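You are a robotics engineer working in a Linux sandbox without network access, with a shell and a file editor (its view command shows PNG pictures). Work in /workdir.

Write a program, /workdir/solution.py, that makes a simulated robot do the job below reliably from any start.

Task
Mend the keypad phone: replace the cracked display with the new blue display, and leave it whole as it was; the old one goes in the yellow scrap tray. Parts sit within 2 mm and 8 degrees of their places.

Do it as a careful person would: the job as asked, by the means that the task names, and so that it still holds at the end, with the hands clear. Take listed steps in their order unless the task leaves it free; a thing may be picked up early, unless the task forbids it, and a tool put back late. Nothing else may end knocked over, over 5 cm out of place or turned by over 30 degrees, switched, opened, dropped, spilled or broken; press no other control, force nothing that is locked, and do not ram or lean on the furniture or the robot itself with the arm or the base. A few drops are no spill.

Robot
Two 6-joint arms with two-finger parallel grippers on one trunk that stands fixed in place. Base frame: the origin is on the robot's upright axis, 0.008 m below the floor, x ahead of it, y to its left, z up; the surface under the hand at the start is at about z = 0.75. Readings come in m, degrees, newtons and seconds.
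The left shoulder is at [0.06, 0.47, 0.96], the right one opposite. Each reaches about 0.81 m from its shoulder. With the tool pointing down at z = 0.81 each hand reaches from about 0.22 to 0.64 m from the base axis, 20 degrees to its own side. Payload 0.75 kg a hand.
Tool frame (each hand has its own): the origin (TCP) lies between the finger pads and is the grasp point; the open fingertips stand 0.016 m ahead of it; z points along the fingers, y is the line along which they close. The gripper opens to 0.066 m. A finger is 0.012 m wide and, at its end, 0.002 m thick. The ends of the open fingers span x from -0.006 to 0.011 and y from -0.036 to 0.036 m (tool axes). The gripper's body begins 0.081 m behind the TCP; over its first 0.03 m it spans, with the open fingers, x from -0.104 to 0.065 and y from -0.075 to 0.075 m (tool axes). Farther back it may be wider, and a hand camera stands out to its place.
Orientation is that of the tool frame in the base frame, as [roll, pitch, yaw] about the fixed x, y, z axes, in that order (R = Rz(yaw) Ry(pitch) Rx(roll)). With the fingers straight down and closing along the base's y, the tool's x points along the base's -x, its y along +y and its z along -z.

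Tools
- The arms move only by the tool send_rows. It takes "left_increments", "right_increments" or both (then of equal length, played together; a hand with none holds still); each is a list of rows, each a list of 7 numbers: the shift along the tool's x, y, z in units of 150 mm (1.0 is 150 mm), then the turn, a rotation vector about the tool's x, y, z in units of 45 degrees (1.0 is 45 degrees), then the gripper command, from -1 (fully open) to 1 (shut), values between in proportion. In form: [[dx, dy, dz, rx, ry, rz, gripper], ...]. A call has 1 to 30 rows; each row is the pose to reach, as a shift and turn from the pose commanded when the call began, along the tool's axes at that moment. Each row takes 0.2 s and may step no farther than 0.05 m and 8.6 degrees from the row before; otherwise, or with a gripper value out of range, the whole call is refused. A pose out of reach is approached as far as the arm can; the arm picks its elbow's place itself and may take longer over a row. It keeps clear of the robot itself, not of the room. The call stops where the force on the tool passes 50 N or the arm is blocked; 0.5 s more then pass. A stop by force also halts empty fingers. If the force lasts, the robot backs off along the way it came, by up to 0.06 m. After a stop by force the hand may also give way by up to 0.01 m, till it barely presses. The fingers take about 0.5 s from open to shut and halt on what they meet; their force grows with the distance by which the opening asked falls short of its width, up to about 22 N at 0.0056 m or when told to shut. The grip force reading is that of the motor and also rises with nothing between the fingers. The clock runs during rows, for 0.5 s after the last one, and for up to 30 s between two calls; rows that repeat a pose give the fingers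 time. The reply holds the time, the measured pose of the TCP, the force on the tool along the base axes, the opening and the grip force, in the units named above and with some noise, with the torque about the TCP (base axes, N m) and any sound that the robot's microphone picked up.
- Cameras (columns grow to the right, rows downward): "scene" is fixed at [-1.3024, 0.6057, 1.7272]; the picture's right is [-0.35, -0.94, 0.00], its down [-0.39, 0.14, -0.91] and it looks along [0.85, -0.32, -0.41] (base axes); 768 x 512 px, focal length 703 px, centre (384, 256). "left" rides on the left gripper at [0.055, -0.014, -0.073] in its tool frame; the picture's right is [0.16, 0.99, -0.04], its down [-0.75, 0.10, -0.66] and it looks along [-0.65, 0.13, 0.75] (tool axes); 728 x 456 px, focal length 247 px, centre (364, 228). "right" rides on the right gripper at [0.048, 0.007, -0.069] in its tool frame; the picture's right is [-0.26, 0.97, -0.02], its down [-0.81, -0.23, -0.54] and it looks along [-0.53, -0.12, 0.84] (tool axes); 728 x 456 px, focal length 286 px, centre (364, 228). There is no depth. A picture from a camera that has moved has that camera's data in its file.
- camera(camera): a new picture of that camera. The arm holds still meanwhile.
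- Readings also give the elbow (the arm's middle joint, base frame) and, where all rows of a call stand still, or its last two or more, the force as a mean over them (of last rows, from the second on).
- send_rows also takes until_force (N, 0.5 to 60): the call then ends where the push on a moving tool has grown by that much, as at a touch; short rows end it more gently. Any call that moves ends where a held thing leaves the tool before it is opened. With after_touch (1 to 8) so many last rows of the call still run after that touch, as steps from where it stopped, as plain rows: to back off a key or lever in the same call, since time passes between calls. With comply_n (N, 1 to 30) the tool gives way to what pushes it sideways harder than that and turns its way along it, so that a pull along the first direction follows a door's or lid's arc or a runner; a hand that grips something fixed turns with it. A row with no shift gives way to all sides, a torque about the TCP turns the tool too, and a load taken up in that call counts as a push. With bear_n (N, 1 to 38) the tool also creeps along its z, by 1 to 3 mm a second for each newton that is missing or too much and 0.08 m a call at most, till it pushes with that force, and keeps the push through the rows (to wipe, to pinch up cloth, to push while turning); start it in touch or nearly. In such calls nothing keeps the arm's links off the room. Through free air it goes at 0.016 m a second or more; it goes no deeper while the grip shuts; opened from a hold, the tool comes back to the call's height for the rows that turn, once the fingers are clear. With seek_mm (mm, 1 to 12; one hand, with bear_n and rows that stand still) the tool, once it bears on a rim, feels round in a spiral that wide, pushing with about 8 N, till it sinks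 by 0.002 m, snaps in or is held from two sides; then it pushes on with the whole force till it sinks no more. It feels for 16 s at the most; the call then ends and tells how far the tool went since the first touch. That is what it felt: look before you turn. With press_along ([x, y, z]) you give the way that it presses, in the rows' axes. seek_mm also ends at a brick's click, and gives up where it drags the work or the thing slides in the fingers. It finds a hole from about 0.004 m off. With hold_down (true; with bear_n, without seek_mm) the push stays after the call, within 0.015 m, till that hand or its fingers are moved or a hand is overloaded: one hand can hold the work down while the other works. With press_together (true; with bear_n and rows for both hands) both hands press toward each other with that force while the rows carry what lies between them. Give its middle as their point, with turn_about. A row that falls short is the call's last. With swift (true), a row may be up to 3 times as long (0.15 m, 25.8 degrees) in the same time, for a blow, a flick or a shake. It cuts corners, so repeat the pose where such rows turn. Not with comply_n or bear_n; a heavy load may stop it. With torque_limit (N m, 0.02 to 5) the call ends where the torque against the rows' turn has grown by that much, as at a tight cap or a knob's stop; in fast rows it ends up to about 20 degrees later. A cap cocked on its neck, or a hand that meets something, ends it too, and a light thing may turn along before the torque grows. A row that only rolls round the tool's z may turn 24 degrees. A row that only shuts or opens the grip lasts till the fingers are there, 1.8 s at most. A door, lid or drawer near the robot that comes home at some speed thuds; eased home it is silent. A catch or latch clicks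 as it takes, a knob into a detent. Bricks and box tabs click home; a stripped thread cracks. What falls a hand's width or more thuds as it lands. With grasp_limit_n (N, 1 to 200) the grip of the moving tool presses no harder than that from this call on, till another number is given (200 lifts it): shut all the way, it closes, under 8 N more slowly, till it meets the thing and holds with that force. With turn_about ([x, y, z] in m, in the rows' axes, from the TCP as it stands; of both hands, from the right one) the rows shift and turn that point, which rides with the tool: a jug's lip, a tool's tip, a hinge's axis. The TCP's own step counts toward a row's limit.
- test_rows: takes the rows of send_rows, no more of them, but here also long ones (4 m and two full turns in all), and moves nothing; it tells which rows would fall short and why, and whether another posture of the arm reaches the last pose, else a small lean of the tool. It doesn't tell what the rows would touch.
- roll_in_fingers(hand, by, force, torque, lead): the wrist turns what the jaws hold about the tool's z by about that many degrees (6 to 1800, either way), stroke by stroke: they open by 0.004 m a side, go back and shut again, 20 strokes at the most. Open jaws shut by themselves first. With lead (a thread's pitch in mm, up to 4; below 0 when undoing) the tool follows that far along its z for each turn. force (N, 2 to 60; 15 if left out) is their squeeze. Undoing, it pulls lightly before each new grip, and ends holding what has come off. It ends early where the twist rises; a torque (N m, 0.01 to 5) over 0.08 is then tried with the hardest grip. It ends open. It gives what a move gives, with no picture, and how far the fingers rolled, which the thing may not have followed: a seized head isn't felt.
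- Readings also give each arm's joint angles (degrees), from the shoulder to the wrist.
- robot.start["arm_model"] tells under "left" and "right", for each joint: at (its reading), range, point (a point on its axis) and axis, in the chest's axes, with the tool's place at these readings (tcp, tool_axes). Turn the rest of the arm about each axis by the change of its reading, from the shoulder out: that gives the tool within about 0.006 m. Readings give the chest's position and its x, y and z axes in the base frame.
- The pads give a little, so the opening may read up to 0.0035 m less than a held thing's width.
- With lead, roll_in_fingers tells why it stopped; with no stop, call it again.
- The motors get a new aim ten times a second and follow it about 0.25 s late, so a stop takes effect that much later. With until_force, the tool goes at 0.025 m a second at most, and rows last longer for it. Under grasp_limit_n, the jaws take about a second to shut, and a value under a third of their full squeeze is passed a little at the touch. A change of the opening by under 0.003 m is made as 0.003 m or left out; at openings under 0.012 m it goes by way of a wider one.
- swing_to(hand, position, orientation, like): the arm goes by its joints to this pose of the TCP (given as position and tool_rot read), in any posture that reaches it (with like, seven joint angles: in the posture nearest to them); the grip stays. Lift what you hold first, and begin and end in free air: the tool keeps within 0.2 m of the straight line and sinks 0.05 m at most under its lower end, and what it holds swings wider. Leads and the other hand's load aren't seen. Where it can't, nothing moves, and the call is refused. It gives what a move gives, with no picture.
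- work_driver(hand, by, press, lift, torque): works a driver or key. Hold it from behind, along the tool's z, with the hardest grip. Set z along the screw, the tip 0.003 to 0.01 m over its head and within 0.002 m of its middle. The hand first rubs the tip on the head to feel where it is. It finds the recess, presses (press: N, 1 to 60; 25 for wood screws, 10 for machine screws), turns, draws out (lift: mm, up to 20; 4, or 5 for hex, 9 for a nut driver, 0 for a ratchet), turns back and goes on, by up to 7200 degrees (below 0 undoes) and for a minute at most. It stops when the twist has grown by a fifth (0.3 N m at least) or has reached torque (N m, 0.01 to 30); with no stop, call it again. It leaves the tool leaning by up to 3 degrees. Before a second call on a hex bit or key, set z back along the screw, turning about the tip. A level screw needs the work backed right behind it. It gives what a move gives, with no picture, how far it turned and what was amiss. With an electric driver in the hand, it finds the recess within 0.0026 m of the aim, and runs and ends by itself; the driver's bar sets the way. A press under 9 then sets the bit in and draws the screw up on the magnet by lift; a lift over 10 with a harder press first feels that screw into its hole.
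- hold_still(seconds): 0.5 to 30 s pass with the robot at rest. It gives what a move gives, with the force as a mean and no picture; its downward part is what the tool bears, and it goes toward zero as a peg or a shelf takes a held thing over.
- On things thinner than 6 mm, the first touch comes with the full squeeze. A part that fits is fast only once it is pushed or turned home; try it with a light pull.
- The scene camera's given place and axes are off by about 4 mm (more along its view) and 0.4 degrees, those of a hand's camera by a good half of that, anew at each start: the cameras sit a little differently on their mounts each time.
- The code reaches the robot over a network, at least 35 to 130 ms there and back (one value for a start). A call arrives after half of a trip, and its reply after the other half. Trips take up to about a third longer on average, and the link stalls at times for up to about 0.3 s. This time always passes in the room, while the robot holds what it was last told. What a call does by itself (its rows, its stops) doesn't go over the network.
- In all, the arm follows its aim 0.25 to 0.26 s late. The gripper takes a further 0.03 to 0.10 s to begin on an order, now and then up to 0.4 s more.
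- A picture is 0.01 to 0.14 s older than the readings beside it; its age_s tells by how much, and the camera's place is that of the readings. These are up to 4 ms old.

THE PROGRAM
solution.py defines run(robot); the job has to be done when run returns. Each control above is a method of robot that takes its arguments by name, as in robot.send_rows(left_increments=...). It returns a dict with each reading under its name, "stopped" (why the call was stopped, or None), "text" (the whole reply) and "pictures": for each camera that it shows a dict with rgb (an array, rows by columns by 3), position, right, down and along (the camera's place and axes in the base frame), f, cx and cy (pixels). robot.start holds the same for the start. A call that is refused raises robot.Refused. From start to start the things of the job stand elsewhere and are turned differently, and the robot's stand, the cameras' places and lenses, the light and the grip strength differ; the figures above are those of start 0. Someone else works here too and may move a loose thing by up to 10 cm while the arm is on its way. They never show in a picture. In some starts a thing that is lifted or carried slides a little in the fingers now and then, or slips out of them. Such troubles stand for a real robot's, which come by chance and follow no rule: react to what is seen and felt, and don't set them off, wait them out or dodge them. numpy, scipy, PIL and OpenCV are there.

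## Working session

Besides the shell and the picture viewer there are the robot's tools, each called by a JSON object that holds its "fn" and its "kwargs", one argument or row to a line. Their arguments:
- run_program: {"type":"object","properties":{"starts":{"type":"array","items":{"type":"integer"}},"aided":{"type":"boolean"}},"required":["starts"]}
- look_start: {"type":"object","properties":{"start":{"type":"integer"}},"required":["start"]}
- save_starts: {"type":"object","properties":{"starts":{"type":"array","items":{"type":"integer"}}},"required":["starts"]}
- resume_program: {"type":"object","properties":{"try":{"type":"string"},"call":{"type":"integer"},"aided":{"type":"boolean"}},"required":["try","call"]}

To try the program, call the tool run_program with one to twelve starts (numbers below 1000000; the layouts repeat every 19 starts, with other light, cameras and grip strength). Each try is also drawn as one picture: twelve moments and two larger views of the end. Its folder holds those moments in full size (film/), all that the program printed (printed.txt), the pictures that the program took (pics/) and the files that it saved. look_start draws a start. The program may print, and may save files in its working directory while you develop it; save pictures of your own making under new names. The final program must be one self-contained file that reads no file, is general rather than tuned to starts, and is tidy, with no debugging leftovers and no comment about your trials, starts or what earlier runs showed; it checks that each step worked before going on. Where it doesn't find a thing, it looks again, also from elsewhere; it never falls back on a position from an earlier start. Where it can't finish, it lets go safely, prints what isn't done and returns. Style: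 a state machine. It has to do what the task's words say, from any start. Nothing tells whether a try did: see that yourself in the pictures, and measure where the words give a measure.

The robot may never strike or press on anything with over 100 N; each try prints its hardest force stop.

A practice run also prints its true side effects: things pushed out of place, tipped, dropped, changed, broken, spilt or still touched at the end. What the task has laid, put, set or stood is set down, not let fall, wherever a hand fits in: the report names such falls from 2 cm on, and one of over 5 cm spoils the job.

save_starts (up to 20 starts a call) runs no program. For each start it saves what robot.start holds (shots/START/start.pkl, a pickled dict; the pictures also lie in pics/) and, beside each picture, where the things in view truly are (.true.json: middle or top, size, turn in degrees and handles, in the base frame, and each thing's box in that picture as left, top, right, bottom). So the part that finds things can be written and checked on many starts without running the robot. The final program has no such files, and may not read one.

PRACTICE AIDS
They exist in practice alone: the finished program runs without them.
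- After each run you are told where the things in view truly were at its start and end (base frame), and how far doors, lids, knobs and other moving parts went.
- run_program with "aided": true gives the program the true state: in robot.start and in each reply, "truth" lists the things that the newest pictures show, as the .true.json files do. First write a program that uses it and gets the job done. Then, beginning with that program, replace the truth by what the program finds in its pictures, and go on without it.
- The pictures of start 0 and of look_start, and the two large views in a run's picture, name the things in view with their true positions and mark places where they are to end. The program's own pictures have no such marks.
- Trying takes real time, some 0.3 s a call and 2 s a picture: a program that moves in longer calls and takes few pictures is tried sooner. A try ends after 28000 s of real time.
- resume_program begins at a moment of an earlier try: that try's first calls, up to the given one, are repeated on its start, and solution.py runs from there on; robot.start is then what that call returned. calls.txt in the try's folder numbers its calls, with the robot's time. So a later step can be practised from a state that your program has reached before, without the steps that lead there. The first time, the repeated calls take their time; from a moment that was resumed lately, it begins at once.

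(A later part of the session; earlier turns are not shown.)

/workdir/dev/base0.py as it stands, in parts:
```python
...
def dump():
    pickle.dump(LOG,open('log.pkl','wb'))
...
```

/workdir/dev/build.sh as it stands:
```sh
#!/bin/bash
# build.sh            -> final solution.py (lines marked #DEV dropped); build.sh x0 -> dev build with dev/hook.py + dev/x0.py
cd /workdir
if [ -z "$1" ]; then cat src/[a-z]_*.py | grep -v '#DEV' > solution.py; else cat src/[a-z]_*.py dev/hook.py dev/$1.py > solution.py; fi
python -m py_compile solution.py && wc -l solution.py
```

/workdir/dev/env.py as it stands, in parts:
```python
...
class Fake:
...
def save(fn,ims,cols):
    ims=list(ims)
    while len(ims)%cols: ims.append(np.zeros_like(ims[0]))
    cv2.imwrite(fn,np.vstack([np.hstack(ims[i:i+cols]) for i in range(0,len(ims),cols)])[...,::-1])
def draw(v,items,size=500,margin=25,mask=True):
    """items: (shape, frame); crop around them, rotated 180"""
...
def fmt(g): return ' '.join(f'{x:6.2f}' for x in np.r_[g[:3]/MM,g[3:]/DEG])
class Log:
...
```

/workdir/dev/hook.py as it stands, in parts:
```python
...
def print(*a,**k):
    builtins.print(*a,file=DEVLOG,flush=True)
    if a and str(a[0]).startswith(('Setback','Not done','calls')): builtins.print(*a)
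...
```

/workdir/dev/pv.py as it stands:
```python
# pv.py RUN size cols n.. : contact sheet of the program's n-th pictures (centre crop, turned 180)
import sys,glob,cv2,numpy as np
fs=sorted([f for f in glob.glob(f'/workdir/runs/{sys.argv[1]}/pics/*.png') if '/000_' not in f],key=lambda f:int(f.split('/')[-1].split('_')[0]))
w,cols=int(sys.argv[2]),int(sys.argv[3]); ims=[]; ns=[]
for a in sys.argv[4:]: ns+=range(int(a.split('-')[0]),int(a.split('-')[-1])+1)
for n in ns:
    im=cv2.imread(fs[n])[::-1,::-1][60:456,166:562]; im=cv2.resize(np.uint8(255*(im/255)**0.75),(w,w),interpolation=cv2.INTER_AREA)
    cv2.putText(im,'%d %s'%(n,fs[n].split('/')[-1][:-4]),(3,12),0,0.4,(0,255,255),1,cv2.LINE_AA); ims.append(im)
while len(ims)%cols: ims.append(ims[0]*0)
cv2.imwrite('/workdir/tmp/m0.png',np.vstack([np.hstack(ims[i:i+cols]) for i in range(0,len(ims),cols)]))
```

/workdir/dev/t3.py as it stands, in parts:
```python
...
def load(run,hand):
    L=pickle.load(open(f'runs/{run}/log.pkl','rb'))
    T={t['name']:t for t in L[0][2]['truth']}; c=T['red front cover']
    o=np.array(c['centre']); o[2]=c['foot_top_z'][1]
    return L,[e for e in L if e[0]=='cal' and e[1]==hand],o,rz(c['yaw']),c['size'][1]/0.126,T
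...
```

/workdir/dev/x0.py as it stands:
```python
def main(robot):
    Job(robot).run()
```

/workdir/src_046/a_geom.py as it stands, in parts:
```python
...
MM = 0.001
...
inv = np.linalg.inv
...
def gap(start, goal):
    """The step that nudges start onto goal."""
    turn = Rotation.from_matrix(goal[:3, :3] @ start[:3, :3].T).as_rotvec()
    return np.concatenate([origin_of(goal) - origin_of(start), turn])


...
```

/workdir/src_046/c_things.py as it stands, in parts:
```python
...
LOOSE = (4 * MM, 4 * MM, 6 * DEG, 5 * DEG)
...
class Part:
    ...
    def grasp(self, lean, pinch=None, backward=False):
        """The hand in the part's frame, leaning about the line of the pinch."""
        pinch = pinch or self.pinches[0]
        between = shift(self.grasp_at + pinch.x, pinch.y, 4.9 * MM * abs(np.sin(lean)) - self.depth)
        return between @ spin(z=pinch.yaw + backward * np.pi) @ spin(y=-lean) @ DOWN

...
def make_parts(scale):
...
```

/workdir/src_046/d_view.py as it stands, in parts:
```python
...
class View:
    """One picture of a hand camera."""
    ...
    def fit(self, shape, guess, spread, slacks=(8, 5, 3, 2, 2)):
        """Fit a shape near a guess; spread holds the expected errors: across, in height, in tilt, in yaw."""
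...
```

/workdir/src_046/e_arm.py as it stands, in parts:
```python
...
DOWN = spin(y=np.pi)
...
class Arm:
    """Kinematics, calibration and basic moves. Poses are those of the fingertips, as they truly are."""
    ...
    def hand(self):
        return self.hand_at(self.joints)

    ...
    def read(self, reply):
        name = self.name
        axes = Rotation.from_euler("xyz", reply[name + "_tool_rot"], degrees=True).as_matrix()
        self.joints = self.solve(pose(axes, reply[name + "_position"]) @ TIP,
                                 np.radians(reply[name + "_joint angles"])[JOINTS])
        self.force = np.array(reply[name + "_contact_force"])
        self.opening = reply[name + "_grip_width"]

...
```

View /workdir/tmp/m0.png

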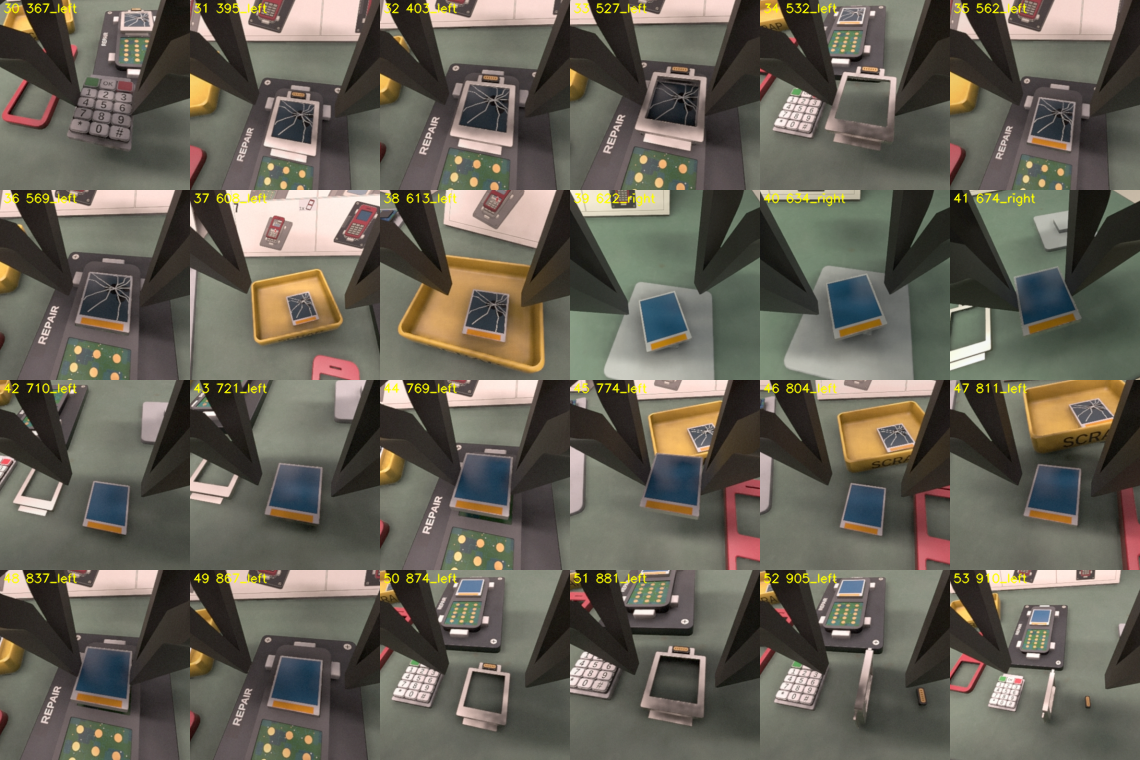

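```bash
cd /workdir && python dev/pv.py 046_start1002 190 6 31-36 44-55 && dev/build.sh x0
```

```text
1725 solution.py
```

View /workdir/tmp/m0.png

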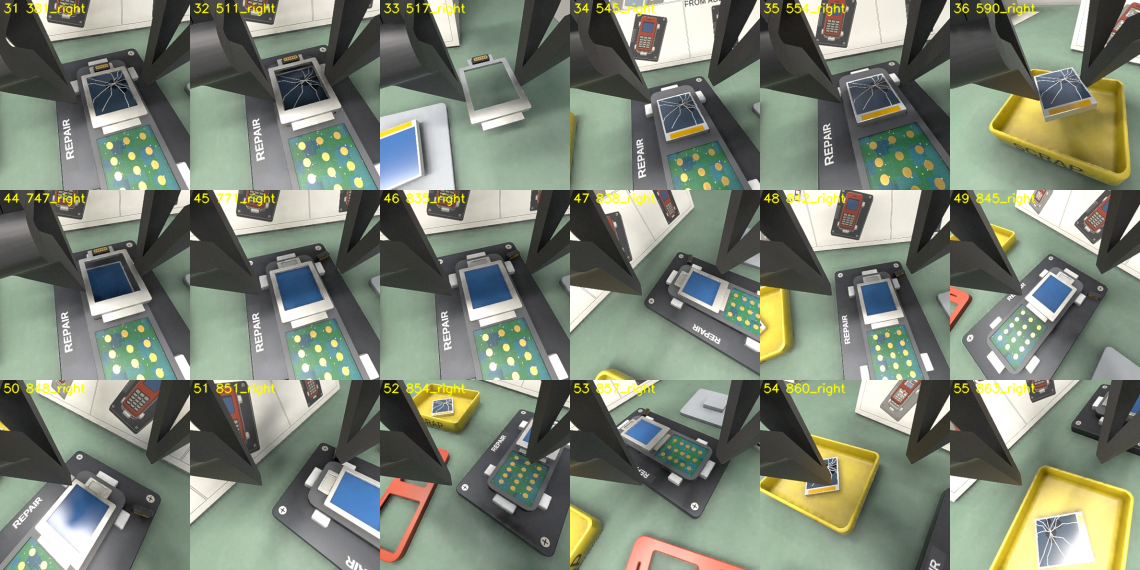

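{"fn": "run_program", "kwargs": {
  "starts": [1000,1002],
  "aided": true
}}

```text
start 1000: the program ran to its end; ended at 765 s after 1155 calls; force stops 0; side effects: none; picture: runs/047_start1000/film.png
truly, at the start (base frame, m): new blue display middle [0.376, -0.116, 0.68], turned -65.0 degrees; white keypad middle [0.35, 0.059, 0.688], turned -87.0 degrees; keypad phone body middle [0.379, 0.061, 0.68], turned -87.0 degrees; steel display clamp middle [0.402, 0.062, 0.687], turned -87.0 degrees; red front cover middle [0.379, 0.061, 0.689], turned -87.0 degrees; cracked display middle [0.4, 0.062, 0.686], turned -87.0 degrees; scrap top [0.418, 0.218, 0.669], turned -68.0 degrees; yellow scrap tray middle [0.418, 0.218, 0.676], turned -68.0 degrees; leaflet middle [0.628, 0.138, 0.797], turned -82.0 degrees; yellow screen adapter middle [0.387, 0.406, 0.682], turned -60.0 degrees; blue processor board middle [0.455, 0.446, 0.679], turned -60.0 degrees; fixture parts board middle [0.367, 0.439, 0.671], turned -60.0 degrees; spare part board middle [0.372, -0.119, 0.671], turned -91.0 degrees; red power adapter middle [0.349, 0.47, 0.682], turned -60.0 degrees; green radio board middle [0.418, 0.51, 0.679], turned -60.0 degrees
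truly, at the end (base frame, m): new blue display middle [0.399, 0.062, 0.685], turned -87.0 degrees; white keypad middle [0.35, 0.059, 0.688], turned -87.0 degrees; keypad phone body middle [0.378, 0.061, 0.68], turned -87.0 degrees; steel display clamp middle [0.402, 0.063, 0.687], turned -87.0 degrees; red front cover middle [0.378, 0.061, 0.689], turned -87.0 degrees; cracked display middle [0.418, 0.218, 0.672], turned -67.0 degrees; scrap top [0.418, 0.218, 0.669], turned -68.0 degrees; yellow screen adapter middle [0.387, 0.406, 0.682], turned -60.0 degrees; red power adapter middle [0.349, 0.47, 0.682], turned -60.0 degrees; fixture parts board middle [0.367, 0.439, 0.671], turned -60.0 degrees; yellow scrap tray middle [0.418, 0.218, 0.676], turned -68.0 degrees; blue processor board middle [0.455, 0.446, 0.679], turned -60.0 degrees; green radio board middle [0.418, 0.51, 0.679], turned -60.0 degrees; spare part board middle [0.372, -0.119, 0.671], turned -91.0 degrees; board test fixture middle [0.369, 0.656, 0.692], turned -87.0 degrees; leaflet middle [0.628, 0.138, 0.797], turned -82.0 degrees
Setback: the keypad sits askew
calls 1156 pictures 61 real s 644

start 1002: the program ran to its end; ended at 828 s after 1269 calls; force stops 0; side effects: none; picture: runs/047_start1002/film.png
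truly, at the start (base frame, m): new blue display middle [0.339, -0.243, 0.732], turned 96.0 degrees; white keypad middle [0.337, -0.117, 0.739], turned -95.0 degrees; keypad phone body middle [0.369, -0.12, 0.731], turned -95.0 degrees; steel display clamp middle [0.394, -0.122, 0.738], turned -95.0 degrees; red front cover middle [0.369, -0.12, 0.74], turned -95.0 degrees; cracked display middle [0.392, -0.122, 0.737], turned -95.0 degrees; scrap top [0.405, 0.048, 0.72], turned -83.0 degrees; yellow scrap tray middle [0.405, 0.048, 0.727], turned -83.0 degrees; spare part board middle [0.335, -0.243, 0.722], turned -92.0 degrees; leaflet middle [0.597, -0.133, 0.856], turned -100.0 degrees; brass thumb nut middle [0.331, 0.311, 0.731], turned -95.0 degrees; yellow screen adapter middle [0.409, 0.305, 0.733], turned -95.0 degrees; blue processor board middle [0.49, 0.298, 0.732], turned -95.0 degrees; fixture parts board middle [0.412, 0.343, 0.723], turned -95.0 degrees; brass thumb nut middle [0.337, 0.385, 0.731], turned -95.0 degrees; red power adapter middle [0.415, 0.379, 0.733], turned -95.0 degrees
truly, at the end (base frame, m): new blue display middle [0.392, -0.121, 0.737], turned -95.0 degrees; white keypad middle [0.337, -0.117, 0.739], turned -95.0 degrees; keypad phone body middle [0.369, -0.12, 0.731], turned -95.0 degrees; steel display clamp middle [0.394, -0.122, 0.738], turned -95.0 degrees; red front cover middle [0.369, -0.12, 0.74], turned -95.0 degrees; cracked display middle [0.406, 0.05, 0.723], turned -52.0 degrees; scrap top [0.405, 0.048, 0.72], turned -83.0 degrees; brass thumb nut middle [0.337, 0.385, 0.731], turned -95.0 degrees; brass thumb nut middle [0.331, 0.311, 0.731], turned -95.0 degrees; red power adapter middle [0.415,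 0.379, 0.733], turned -95.0 degrees; yellow screen adapter middle [0.409, 0.305, 0.733], turned -95.0 degrees; spare part board middle [0.335, -0.243, 0.722], turned -92.0 degrees; fixture parts board middle [0.412, 0.343, 0.723], turned -95.0 degrees; green radio board middle [0.496, 0.372, 0.732], turned -95.0 degrees; blue processor board middle [0.49, 0.298, 0.732], turned -95.0 degrees; board test fixture middle [0.449, 0.542, 0.743], turned -88.0 degrees
Setback: the left arm can't reach there
Setback: the left arm can't reach there
calls 1270 pictures 65 real s 686
```

```bash
cd /workdir && for s in 1000 1002; do echo == $s; awk '/CHECK new/{f=1} /PLAN display clamp/&&f{g=1} /PLAN keypad|EXAMINE|LOOK_DOWN/&&g{exit} g' runs/047_start$s/dev.txt | cut -c1-120 | sed 's/^ *//' | head -48; done
```

```text
== 1000
#792 PLAN display clamp
left cost 0.5 yaw 0 lean 0 State.INSERT
#792 REACH display clamp
#799 take [0.7 -0.8 0.2 | -0.6 1.1 0.2] view 1.00 match 0.93
. 803 settle 10.7 [2.6 1.6 11.9 | 1.0 -0.0 0.1] [-0.6  0.2  1.4]
. 805 settle 10.7 [0.7 1.0 10.3 | 1.1 -0.4 -0.4] [-1.   0.3  1.5]
. 807 settle 10.7 [-0.3 0.6 10.3 | 1.1 -0.3 -0.3] [-1.2  1.4  2.4]
#808 take [-0.1 -0.1 -0.2 | -0.2 0.1 -0.1] view 1.00 match 0.91
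. 812 creep 0.0 7.5 [-0.2 1.3 7.0 | 0.9 -0.1 -0.2] [-0.9  1.3  1.2]
. 814 creep 0.0 5.0 [0.9 -0.4 5.3 | 0.0 -0.1 -0.4] [ 0.  -0.4  1.6]
. 816 creep 0.0 3.3 [0.5 0.1 3.5 | 0.2 -0.0 -0.4] [-0.2  0.4  1.3]
. 818 creep 0.0 1.7 [1.2 -1.1 2.2 | -0.4 -0.3 -0.2] [ 0.6 -1.8  1.5]
. 820 creep 0.0 1.1 [1.2 -1.1 2.1 | -0.4 -0.3 -0.2] [ 0.7 -1.   1.1]
. 822 creep 0.6 1.1 [1.0 -0.8 1.4 | -0.4 -0.3 -0.2] [ 0.5 -0.7  1.7]
. 824 creep 0.5 0.7 [0.6 0.3 0.7 | -0.3 -0.2 -0.2] [ 1.  -0.6  1.6]
. 826 creep 0.4 0.4 [0.6 0.5 0.1 | -0.2 -0.2 -0.2] [ 0.8 -0.2  0.8]
#826 GRIP display clamp
width 39.8 for 40.3 [0.5 0.7 0.0 | -0.3 -0.1 -0.1]
#828 LIFT display clamp
. 830 creep 0.0 2.0 [0.6 -0.9 2.5 | -0.1 -0.2 0.0] [ 1.6 -4.  -2.9]
. 832 creep 0.0 4.0 [1.0 0.6 3.2 | 0.4 -0.3 0.2] [ 0.8 -0.8 -2.1]
. 834 creep 0.0 4.3 [0.8 0.5 3.3 | 0.4 -0.3 0.2] [ 0.7 -0.6 -2.7]
. 836 creep 0.6 4.4 [0.8 0.1 3.7 | 0.5 -0.3 0.2] [-0.3 -0.9 -2.3]
. 838 creep 0.5 4.6 [0.9 0.1 4.5 | 0.4 -0.3 0.2] [ 0.5 -2.6 -2.8]
. 840 creep 0.4 5.0 [0.9 0.1 4.5 | 0.4 -0.3 0.2] [ 0.1 -1.1 -3.3]
. 842 creep 1.2 5.0 [1.0 -0.6 5.9 | 0.3 -0.4 0.2] [ 0.9 -1.5 -3.1]
#842 INSERT display clamp
. 848 settle 11.5 [-0.7 -2.4 12.1 | 0.4 0.1 -0.4] [ 0.5 -0.2  0.6]
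. 850 settle 11.5 [-0.3 -0.7 12.8 | 0.8 0.1 -0.3] [-0.3  0.   1.7]
#851 held [0.3 0.6 0.0 | 0.0 0.2 -0.0] view 0.89 match 0.99
#851 body [-0.1 0.2 0.4 | -0.2 0.0 -0.0] view 0.32 match 0.80
. 853 settle 6.5 [0.5 -1.3 8.6 | 0.3 0.0 -0.2] [ 0.4 -0.9  1.4]
. 855 settle 6.5 [-0.8 0.4 6.0 | 0.7 0.2 -0.2] [-1.3  0.3  0.8]
. 857 settle 6.5 [0.2 0.1 6.4 | 0.5 -0.1 -0.2] [-1.   0.5  1.5]
. 859 creep 0.0 4.4 [0.6 -1.3 5.9 | -0.1 -0.2 -0.0] [ 0.5 -0.5  0.9]
. 861 creep 0.0 3.9 [0.4 -0.7 4.7 | 0.1 -0.1 -0.0] [-0.2  0.9  1.5]
. 863 creep 0.0 2.7 [-0.3 -0.1 2.3 | 0.2 0.0 -0.0] [-0.7  0.4  1.2]
. 865 creep 0.0 0.3 [-0.4 0.0 0.6 | 0.2 0.0 -0.0] [-2.1  2.1  4.2]
. 867 creep 0.0 -0.7 [-0.3 -0.1 0.5 | 0.1 -0.1 -0.0] [-2.6  1.6  6. ]
peck [-0.3 -0.1 0.5 | 0.1 -0.1 -0.0] [-2.6  1.6  6. ] []
. 869 creep 0.0 -0.7 [-0.3 -0.1 0.5 | 0.1 -0.1 -0.0] [-2.5  3.7  5.4]
. 871 creep 0.6 -0.7 [0.2 -0.5 0.7 | -0.0 -0.2 -0.0] [-2.   1.3  4.8]
. 873 creep 1.5 -0.6 [0.4 -0.7 0.5 | -0.1 -0.2 -0.0] [ 0.1 -1.2  9.5]
#875 heard snap stopped None [[0.1, -1.2, 9.5]]
. 875 creep 2.9 -0.7 [-0.1 -0.2 -0.6 | -0.1 -0.2 -0.0] [ 0.2 -1.5 11. ]
. 877 creep 2.3 -1.3 [-0.1 -0.2 -0.6 | -0.1 -0.2 0.1] [-0.3 -1.5 11.6]
. 879 creep 4.0 -1.3 [0.0 -0.2 -0.6 | -0.2 -0.1 0.1] [-1.9  1.8 11.1]
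. 881 creep 6.6 -1.3 [-0.0 -0.3 -0.5 | -0.2 0.1 0.1] [-4.6  3.7 12.6]
== 1002
#920 PLAN display clamp
right cost 0.1 yaw 0 lean 0 State.INSERT
#920 REACH display clamp
#927 take [-0.5 0.5 -0.3 | -0.2 0.5 0.1] view 1.00 match 0.96
. 931 settle 10.7 [-0.5 1.2 12.2 | -0.3 0.5 0.3] [0.3 0.2 2.4]
. 933 settle 10.7 [0.3 1.3 10.9 | -0.3 0.4 0.1] [ 0.7 -0.1  1.7]
. 935 settle 10.7 [0.2 0.6 11.7 | -0.6 0.5 0.4] [0.5 1.  1. ]
#936 take [0.3 -0.4 0.1 | 0.3 -0.2 0.2] view 1.00 match 0.98
. 938 settle 6.7 [0.5 -0.2 6.9 | -0.3 0.3 0.3] [ 1.  -0.7  1.2]
. 942 creep 0.0 4.2 [-0.7 0.3 4.0 | -0.2 0.4 -0.1] [0.8 0.8 1.3]
. 944 creep 0.0 2.0 [0.7 0.7 2.5 | 0.2 -0.3 0.0] [1.1 0.3 0.9]
. 946 creep 0.0 1.2 [0.4 0.7 1.6 | 0.2 -0.3 0.0] [0.2 0.9 1.7]
. 948 creep 0.0 0.8 [0.4 0.7 1.6 | 0.2 -0.3 0.0] [0.8 1.1 0.9]
. 950 creep 0.6 0.8 [0.6 0.9 0.7 | 0.2 -0.3 0.0] [1.5 1.1 1.6]
. 952 creep 0.5 0.3 [0.6 0.9 0.7 | 0.2 -0.3 0.0] [0.  0.7 2. ]
. 954 creep 1.3 0.3 [-0.6 0.3 0.3 | 0.2 -0.2 0.0] [1.7 0.9 1.2]
#954 GRIP display clamp
width 43.4 for 43.9 [-0.8 0.7 0.3 | 0.4 -0.1 -0.2]
#956 LIFT display clamp
. 958 creep 0.0 2.0 [2.4 1.3 3.8 | 0.0 -0.2 -0.1] [ 1.3 -0.1 -2.5]
. 960 creep 0.0 4.7 [4.8 2.6 7.0 | 0.3 -0.9 -0.1] [ 2.   0.7 -2.4]
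#960 INSERT display clamp
. 966 settle 11.6 [-0.2 -1.7 10.0 | -1.0 -0.0 -0.1] [0.5 0.5 1. ]
. 968 settle 11.6 [-0.1 -0.4 11.0 | -0.8 -0.2 0.4] [ 0.3 -0.2  1.7]
#969 held [-0.0 0.5 -0.1 | 0.8 -0.3 -0.2] view 0.88 match 0.88
#969 body [0.3 0.2 1.0 | 0.3 -0.2 0.0] view 0.66 match 0.95
. 971 settle 6.6 [-0.3 0.4 6.2 | -0.4 0.0 0.2] [0.  0.4 0.7]
. 973 settle 6.6 [-0.0 0.1 6.0 | -0.4 0.0 0.2] [-0.6 -0.4  1.6]
. 975 creep 0.0 4.0 [0.0 0.0 3.8 | -0.4 0.0 0.2] [-0.4 -0.3  1. ]
. 977 creep 0.0 1.8 [0.5 -0.2 2.1 | -0.2 0.0 0.0] [0.3 0.3 1. ]
. 979 creep 0.0 0.1 [0.7 0.1 0.9 | -0.1 -0.1 0.0] [-0.8  0.1  6.2]
. 981 creep 0.0 -0.6 [0.7 0.1 0.9 | -0.1 -0.1 0.0] [1.2 0.1 5.8]
peck [0.7 0.1 0.9 | -0.1 -0.1 0.0] [1.2 0.1 5.8] []
. 983 creep 0.0 -0.6 [0.7 0.1 0.9 | -0.1 -0.1 0.0] [0.2 0.  5.8]
. 985 creep 0.6 -0.6 [0.7 0.2 0.9 | -0.1 -0.1 0.0] [-0.7 -1.1  7.4]
. 987 creep 1.5 -0.6 [0.8 0.2 0.7 | -0.0 -0.2 0.0] [ 0.1 -1.  13.6]
. 989 creep 2.9 -0.7 [0.8 0.3 0.7 | 0.4 0.2 0.1] [-0.3 -1.6 12.9]
. 991 creep 4.9 -0.6 [0.8 0.2 0.7 | 0.4 0.1 0.1] [-2.5 -3.4 16. ]
. 993 creep 7.9 -0.6 [0.8 0.2 0.7 | 0.4 0.1 0.0] [-2.2 -1.8 15.7]
. 995 creep 11.0 -0.6 [0.8 0.0 0.6 | 0.5 -0.0 0.0] [-2.4 -1.8 18.8]
. 997 creep 14.1 -0.7 [0.8 0.0 0.6 | 0.5 -0.0 0.0] [-2.1 -2.1 19.5]
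. 999 creep 17.2 -0.7 [0.9 -0.0 0.5 | 0.5 -0.0 0.0] [-2.3 -2.  24.1]
. 1001 creep 20.3 -0.7 [0.6 -0.2 -0.1 | 0.6 -0.1 0.0] [-0.4 -0.1 24.5]
. 1003 creep 16.2 -1.0 [0.6 -0.2 0.0 | 0.6 -0.0 0.0] [-1.9 -3.2 22.9]
. 1005 creep 19.4 -1.0 [0.6 -0.2 0.0 | 0.6 -0.1 0.0] [-0.4 -1.3 23.5]
. 1007 creep 22.5 -1.0 [0.7 -0.2 0.0 | 0.6 -0.1 0.0] [-0.7  0.2 24.7]
. 1009 creep 25.6 -1.0 [0.6 -0.4 -0.2 | 0.6 -0.1 -0.0] [ 1.6  2.  25.8]
. 1011 creep 28.7 -1.1 [0.3 -0.7 -1.9 | 0.5 -0.1 -0.1] [ 0.9  0.9 27.1]
```

```bash
cd /workdir && awk '$1>=874&&$1<=905&&$4!="test_rows"{printf "%s:%.1f%s ",$1,$2-p,substr($4,1,1)} {p=$2}' runs/046_start1000/calls.txt; echo; awk '$1>=700&&$1<=775&&$4!="test_rows"{printf "%s:%.1f%s ",$1,$2-p,substr($4,1,1)} {p=$2}' runs/046_start1002/calls.txt; echo; cat > solution.py <<'EOF'
import pickle
def run(robot):
    s={k:v for k,v in robot.start.items() if k!='pictures'}
    out=[s]+[dict(robot.camera(camera=c)) for c in ('left','right')]
    pickle.dump(out,open('peek.pkl','wb'))
EOF
```

```text
875:1.9s 876:0.1c 878:2.0s 879:0.0c 881:1.1s 883:1.2s 885:1.6s 887:3.0s 888:0.0c 890:1.9s 891:0.2c 893:2.0s 894:0.0c 896:1.2s 898:1.2s 900:4.6s 902:1.4s 903:0.0c 905:1.4s 
700:3.0s 702:2.8s 704:2.7s 705:0.1c 707:2.8s 709:2.8s 711:2.7s 713:2.7s 715:0.8s 717:0.8s 719:1.0s 721:0.8s 723:1.5s 725:1.3s 727:1.6s 728:0.0c 730:1.6s 732:2.8s 734:2.8s 736:2.7s 738:0.8s 740:0.8s 742:0.8s 744:0.8s 746:0.8s 748:0.8s 750:0.7s 752:0.7s 754:0.8s 756:0.8s 758:0.8s 760:0.8s 762:0.8s 764:0.8s 766:0.7s 768:0.8s 770:0.8s 772:0.8s 774:0.8s 
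```

```bash
cd /workdir && cat > dev/cl.sh <<'EOF'
#!/bin/bash
# cl.sh RUN n1 n2 : calls between the n1-th and n2-th picture
awk -v a=$2 -v b=$3 '$4=="camera"{n++} n>a&&(n<=b||(n==b+1&&$4=="camera"))&&$4!="test_rows"{printf "%s:%.1f%s ",$1,$2-p,substr($4,1,1)} {p=$2} END{print ""}' /workdir/runs/$1/calls.txt
EOF
chmod +x dev/cl.sh; dev/cl.sh 046_start1000 50 52; dev/cl.sh 046_start1002 42 45
```

```text
829:0.0c 831:1.0s 833:2.8s 835:2.8s 836:0.0c 838:1.5s 840:0.7s 842:0.7s 844:0.7s 846:0.7s 848:1.7s 850:1.7s 852:1.9s 854:1.5s 856:0.9s 858:1.3s 859:0.1c 
665:0.1c 667:0.9s 669:2.8s 671:2.8s 673:2.8s 674:0.0c 676:1.6s 678:0.8s 680:0.8s 682:0.7s 684:0.7s 686:0.8s 688:0.8s 690:1.6s 692:0.7s 694:0.8s 696:0.8s 698:1.8s 700:3.0s 702:2.8s 704:2.7s 705:0.1c 707:2.8s 709:2.8s 711:2.7s 713:2.7s 715:0.8s 717:0.8s 719:1.0s 721:0.8s 723:1.5s 725:1.3s 727:1.6s 728:0.0c 
```

{"fn": "resume_program", "kwargs": {
  "try": "046_start1000",
  "call": 846,
  "aided": true
}}

```text
start 1000: the program ran to its end; ended at 590 s after 2 calls; force stops 0; side effects: the hand isn't clear of kp keys; picture: runs/048_start1000/film.png
truly, at the start (base frame, m): new blue display middle [0.376, -0.116, 0.68], turned -65.0 degrees; white keypad middle [0.35, 0.059, 0.688], turned -87.0 degrees; keypad phone body middle [0.379, 0.061, 0.68], turned -87.0 degrees; steel display clamp middle [0.402, 0.062, 0.687], turned -87.0 degrees; red front cover middle [0.379, 0.061, 0.689], turned -87.0 degrees; cracked display middle [0.4, 0.062, 0.686], turned -87.0 degrees; scrap top [0.418, 0.218, 0.669], turned -68.0 degrees; yellow scrap tray middle [0.418, 0.218, 0.676], turned -68.0 degrees; leaflet middle [0.628, 0.138, 0.797], turned -82.0 degrees; yellow screen adapter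 middle [0.387, 0.406, 0.682], turned -60.0 degrees; blue processor board middle [0.455, 0.446, 0.679], turned -60.0 degrees; fixture parts board middle [0.367, 0.439, 0.671], turned -60.0 degrees; spare part board middle [0.372, -0.119, 0.671], turned -91.0 degrees; red power adapter middle [0.349, 0.47, 0.682], turned -60.0 degrees; green radio board middle [0.418, 0.51, 0.679], turned -60.0 degrees
truly, at the end (base frame, m): new blue display middle [0.4, 0.063, 0.686], turned -86.0 degrees; gold mesh receiver middle [0.28, -0.018, 0.673], turned 89.0 degrees; white keypad middle [0.258, 0.081, 0.67], turned -90.0 degrees; keypad phone body middle [0.379, 0.061, 0.68], turned -87.0 degrees; steel display clamp middle [0.257, -0.002, 0.685], turned -90.0 degrees; red front cover middle [0.304, 0.16, 0.669], turned -90.0 degrees; scrap top [0.418, 0.218, 0.669], turned -68.0 degrees; spare part board middle [0.372, -0.119, 0.671], turned -91.0 degrees; yellow scrap tray middle [0.418, 0.218, 0.676], turned -68.0 degrees; leaflet middle [0.628, 0.138, 0.797], turned -82.0 degrees; yellow screen adapter middle [0.387, 0.406, 0.682], turned -60.0 degrees; fixture parts board middle [0.367, 0.439, 0.671], turned -60.0 degrees
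```

{"fn": "resume_program", "kwargs": {
  "try": "046_start1002",
  "call": 719,
  "aided": true
}}

```text
start 1002: the program ran to its end; ended at 508 s after 2 calls; force stops 0; side effects: kp clamp is still touched; picture: runs/049_start1002/film.png
truly, at the start (base frame, m): new blue display middle [0.339, -0.243, 0.732], turned 96.0 degrees; white keypad middle [0.337, -0.117, 0.739], turned -95.0 degrees; keypad phone body middle [0.369, -0.12, 0.731], turned -95.0 degrees; steel display clamp middle [0.394, -0.122, 0.738], turned -95.0 degrees; red front cover middle [0.369, -0.12, 0.74], turned -95.0 degrees; cracked display middle [0.392, -0.122, 0.737], turned -95.0 degrees; scrap top [0.405, 0.048, 0.72], turned -83.0 degrees; yellow scrap tray middle [0.405, 0.048, 0.727], turned -83.0 degrees; spare part board middle [0.335, -0.243, 0.722], turned -92.0 degrees; leaflet middle [0.597, -0.133, 0.856], turned -100.0 degrees; brass thumb nut middle [0.331, 0.311, 0.731], turned -95.0 degrees; yellow screen adapter middle [0.409, 0.305, 0.733], turned -95.0 degrees; blue processor board middle [0.49, 0.298, 0.732], turned -95.0 degrees; fixture parts board middle [0.412, 0.343, 0.723], turned -95.0 degrees; brass thumb nut middle [0.337, 0.385, 0.731], turned -95.0 degrees; red power adapter middle [0.415, 0.379, 0.733], turned -95.0 degrees
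truly, at the end (base frame, m): new blue display middle [0.392, -0.121, 0.737], turned -95.0 degrees; gold mesh receiver middle [0.421, -0.123, 0.744], turned -95.0 degrees; keypad phone body middle [0.369, -0.12, 0.731], turned -95.0 degrees; steel display clamp middle [0.394, -0.121, 0.742], turned -95.0 degrees; red front cover middle [0.264, -0.014, 0.72], turned -75.0 degrees; cracked display middle [0.406, 0.051, 0.723], turned -52.0 degrees; scrap top [0.405, 0.048, 0.72], turned -83.0 degrees; spare part board middle [0.335, -0.243, 0.722], turned -92.0 degrees; yellow scrap tray middle [0.405, 0.048, 0.727], turned -83.0 degrees; leaflet middle [0.597, -0.133, 0.856], turned -100.0 degrees; brass thumb nut middle [0.337, 0.385, 0.731], turned -95.0 degrees; brass thumb nut middle [0.331, 0.311, 0.731], turned -95.0 degrees; red power adapter middle [0.415, 0.379, 0.733], turned -95.0 degrees; yellow screen adapter middle [0.409, 0.305, 0.733], turned -95.0 degrees; fixture parts board middle [0.412, 0.343, 0.723], turned -95.0 degrees; green radio board middle [0.496, 0.372, 0.732], turned -95.0 degrees
```

```bash
cd /workdir && cat > dev/peek.py <<'EOF'
exec(open('/workdir/dev/env.py').read())
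ims=[]
for run,ref,h in [a.split(',') for a in sys.argv[1:]]:
    o=pickle.load(open(glob.glob(f'/workdir/runs/{run}*/**/peek.pkl',recursive=True)[0],'rb')); L=Log(ref); S=L.d['snaps']; j=S[max(S)]['job']; A=S[max(S)]['arms'][h]
    a=Arm(Fake(L.start),h,[]); a.calibration=A['calibration']; a.base=A['base']; a.read(o[0]); r=o[1+(h=='right')]; v=View(a,r['pictures'][h]); p=make_parts(j['scale'])[2]
    s=v.fit(p.shape,v.hand@inv(p.grasp(0)),LOOSE)
    print(run,'open %.1f'%(a.opening/MM),a.force,o[0].get('heard'),'match %.2f'%s.matched,'hand in part',fmt(gap(DOWN,inv(s.frame)@v.hand)),'depth %.1f'%(p.depth/MM),'| part-table %.1f'%((s.frame[2,3]-j['table'][1])/MM),'off seat',fmt(gap(j['phone']@p.seat,s.frame)))
    print([(t['name'],t['centre'],t['tilt'],t['foot_top_z']) for t in r['truth'] if 'clamp' in t['name'] or 'receiver' in t['name']])
    ims.append(draw(v,[(p.shape,s.frame)],450,45,mask=False))
save('/workdir/tmp/m0.png',ims,len(ims))
EOF
python -W ignore dev/peek.py 048,047_start1000,left 049,047_start1002,right
```

```text
048 open 46.0 [-1.2  2.7  1.4] None match 0.10 hand in part   5.51   1.23  -3.45   0.53  -5.10  -2.01 depth 3.7 | part-table 6.9 off seat -150.76 -48.47 -18.05  -0.69   5.29  -1.54
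[('gold mesh receiver', [0.282, -0.005, 0.685], 96, [0.677, 0.692]), ('steel display clamp', [0.257, -0.003, 0.685], 91, [0.665, 0.706])]
049 open 43.4 [-2.  -2.1  6. ] snap match 0.90 hand in part   0.25   0.09  -3.09  -0.46   0.84  -0.32 depth 3.7 | part-table 30.8 off seat  -0.49   0.74   5.36  -0.00   0.06  -0.02
[('gold mesh receiver', [0.421, -0.123, 0.744], 0, [0.741, 0.746]), ('steel display clamp', [0.394, -0.121, 0.742], 0, [0.739, 0.746])]
```

{"fn": "resume_program", "kwargs": {
  "try": "046_start1002",
  "call": 723,
  "aided": true
}}

```text
start 1002: the program ran to its end; ended at 510 s after 2 calls; force stops 0; side effects: the hand isn't clear of kp display; picture: runs/050_start1002/film.png
truly, at the start (base frame, m): new blue display middle [0.339, -0.243, 0.732], turned 96.0 degrees; white keypad middle [0.337, -0.117, 0.739], turned -95.0 degrees; keypad phone body middle [0.369, -0.12, 0.731], turned -95.0 degrees; steel display clamp middle [0.394, -0.122, 0.738], turned -95.0 degrees; red front cover middle [0.369, -0.12, 0.74], turned -95.0 degrees; cracked display middle [0.392, -0.122, 0.737], turned -95.0 degrees; scrap top [0.405, 0.048, 0.72], turned -83.0 degrees; yellow scrap tray middle [0.405, 0.048, 0.727], turned -83.0 degrees; spare part board middle [0.335, -0.243, 0.722], turned -92.0 degrees; leaflet middle [0.597, -0.133, 0.856], turned -100.0 degrees; brass thumb nut middle [0.331, 0.311, 0.731], turned -95.0 degrees; yellow screen adapter middle [0.409, 0.305, 0.733], turned -95.0 degrees; blue processor board middle [0.49, 0.298, 0.732], turned -95.0 degrees; fixture parts board middle [0.412, 0.343, 0.723], turned -95.0 degrees; brass thumb nut middle [0.337, 0.385, 0.731], turned -95.0 degrees; red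 power adapter middle [0.415, 0.379, 0.733], turned -95.0 degrees
truly, at the end (base frame, m): new blue display middle [0.392, -0.121, 0.737], turned -95.0 degrees; gold mesh receiver middle [0.425, -0.166, 0.73], turned -80.0 degrees; keypad phone body middle [0.369, -0.12, 0.731], turned -95.0 degrees; steel display clamp middle [0.394, -0.122, 0.739], turned -94.0 degrees; red front cover middle [0.264, -0.014, 0.72], turned -75.0 degrees; cracked display middle [0.406, 0.051, 0.723], turned -52.0 degrees; scrap top [0.405, 0.048, 0.72], turned -83.0 degrees; spare part board middle [0.335, -0.243, 0.722], turned -92.0 degrees; yellow scrap tray middle [0.405, 0.048, 0.727], turned -83.0 degrees; leaflet middle [0.597, -0.133, 0.856], turned -100.0 degrees; brass thumb nut middle [0.337, 0.385, 0.731], turned -95.0 degrees; brass thumb nut middle [0.331, 0.311, 0.731], turned -95.0 degrees; red power adapter middle [0.415, 0.379, 0.733], turned -95.0 degrees; yellow screen adapter middle [0.409, 0.305, 0.733], turned -95.0 degrees; fixture parts board middle [0.412, 0.343, 0.723], turned -95.0 degrees; green radio board middle [0.496, 0.372, 0.732], turned -95.0 degrees
```

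{"fn": "resume_program", "kwargs": {
  "try": "046_start1000",
  "call": 842,
  "aided": true
}}

```text
start 1000: the program ran to its end; ended at 588 s after 2 calls; force stops 0; side effects: the hand isn't clear of kp keys; picture: runs/051_start1000/film.png
truly, at the start (base frame, m): new blue display middle [0.376, -0.116, 0.68], turned -65.0 degrees; white keypad middle [0.35, 0.059, 0.688], turned -87.0 degrees; keypad phone body middle [0.379, 0.061, 0.68], turned -87.0 degrees; steel display clamp middle [0.402, 0.062, 0.687], turned -87.0 degrees; red front cover middle [0.379, 0.061, 0.689], turned -87.0 degrees; cracked display middle [0.4, 0.062, 0.686], turned -87.0 degrees; scrap top [0.418, 0.218, 0.669], turned -68.0 degrees; yellow scrap tray middle [0.418, 0.218, 0.676], turned -68.0 degrees; leaflet middle [0.628, 0.138, 0.797], turned -82.0 degrees; yellow screen adapter middle [0.387, 0.406, 0.682], turned -60.0 degrees; blue processor board middle [0.455, 0.446, 0.679], turned -60.0 degrees; fixture parts board middle [0.367, 0.439, 0.671], turned -60.0 degrees; spare part board middle [0.372, -0.119, 0.671], turned -91.0 degrees; red power adapter middle [0.349, 0.47, 0.682], turned -60.0 degrees; green radio board middle [0.418, 0.51, 0.679], turned -60.0 degrees
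truly, at the end (base frame, m): new blue display middle [0.4, 0.063, 0.686], turned -86.0 degrees; gold mesh receiver middle [0.282, 0.017, 0.669], turned -90.0 degrees; white keypad middle [0.258, 0.081, 0.67], turned -90.0 degrees; keypad phone body middle [0.379, 0.061, 0.68], turned -87.0 degrees; steel display clamp middle [0.257, 0.017, 0.667], turned -90.0 degrees; red front cover middle [0.304, 0.16, 0.669], turned -90.0 degrees; cracked display middle [0.416, 0.205, 0.672], turned -66.0 degrees; scrap top [0.418, 0.218, 0.669], turned -68.0 degrees; spare part board middle [0.372, -0.119, 0.671], turned -91.0 degrees; yellow scrap tray middle [0.418, 0.218, 0.676], turned -68.0 degrees; leaflet middle [0.628, 0.138, 0.797], turned -82.0 degrees; yellow screen adapter middle [0.387, 0.406, 0.682], turned -60.0 degrees; fixture parts board middle [0.367, 0.439, 0.671], turned -60.0 degrees
```

```bash
cd /workdir && python -W ignore dev/peek.py 050,047_start1002,right 051,047_start1000,left; grep -n "heard\|apart\|can't\|brace" runs/047_start1002/dev.txt | cut -c1-140
```

```text
050 open 51.5 [0.2 0.9 0.2] None match 0.89 hand in part   0.04   1.30  -0.36  -0.81   1.15  -1.32 depth 3.7 | part-table 28.1 off seat  -0.43   0.31   2.65   0.60  -0.20   1.10
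[('gold mesh receiver', [0.425, -0.166, 0.73], 90, [0.726, 0.733]), ('steel display clamp', [0.394, -0.122, 0.739], 0, [0.737, 0.742])]
051 open 46.0 [-1.5  3.6  1.7] None match 0.89 hand in part  -0.91   3.37   1.06   0.91  -0.10  -0.38 depth 3.7 | part-table 6.3 off seat -144.40 -47.96 -18.66  -0.04   0.23  -3.49
[('gold mesh receiver', [0.282, 0.017, 0.669], 0, [0.666, 0.671]), ('steel display clamp', [0.257, 0.017, 0.667], 0, [0.665, 0.67])]
32:    brace [-20. -45.  15.] cost 0.09 rank 0 [ 77.  60.  63. -59.  46. 112.]
58:Setback: the left arm can't reach there
80:    brace [-20. -45.  15.] cost 0.08 rank 0 [ 77.  60.  63. -59.  46. 112.]
107:Setback: the left arm can't reach there
111:      #307 heard pop stopped None [[-1.1, -1.3, 0.6]]
130:    brace [-20. -45.  15.] cost 0.08 rank 0 [ 77.  60.  63. -59.  46. 112.]
165:      #440 heard snap stopped None [[-0.7, 0.3, 1.1]]
168:      #442 heard pop stopped None [[0.8, 0.8, 4.7]]
181:    apart [1.2 1.8 4.7 | -0.2 0.2 0.1] height 6.6
252:    brace [-20. -40.  15.] cost 0.06 rank 0 [ 76.  61.  59. -50.  47. 103.]
291:      #690 heard pop stopped None [[1.5, 2.0, -10.6]]
309:    apart [0.4 0.5 3.7 | -0.4 -0.0 0.1] height 5.1
479:      #1050 heard snap stopped None [[-3.3, -2.9, 23.6]]
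582:      #1240 heard snap stopped None [[-1.4, -2.1, 8.7]]
```

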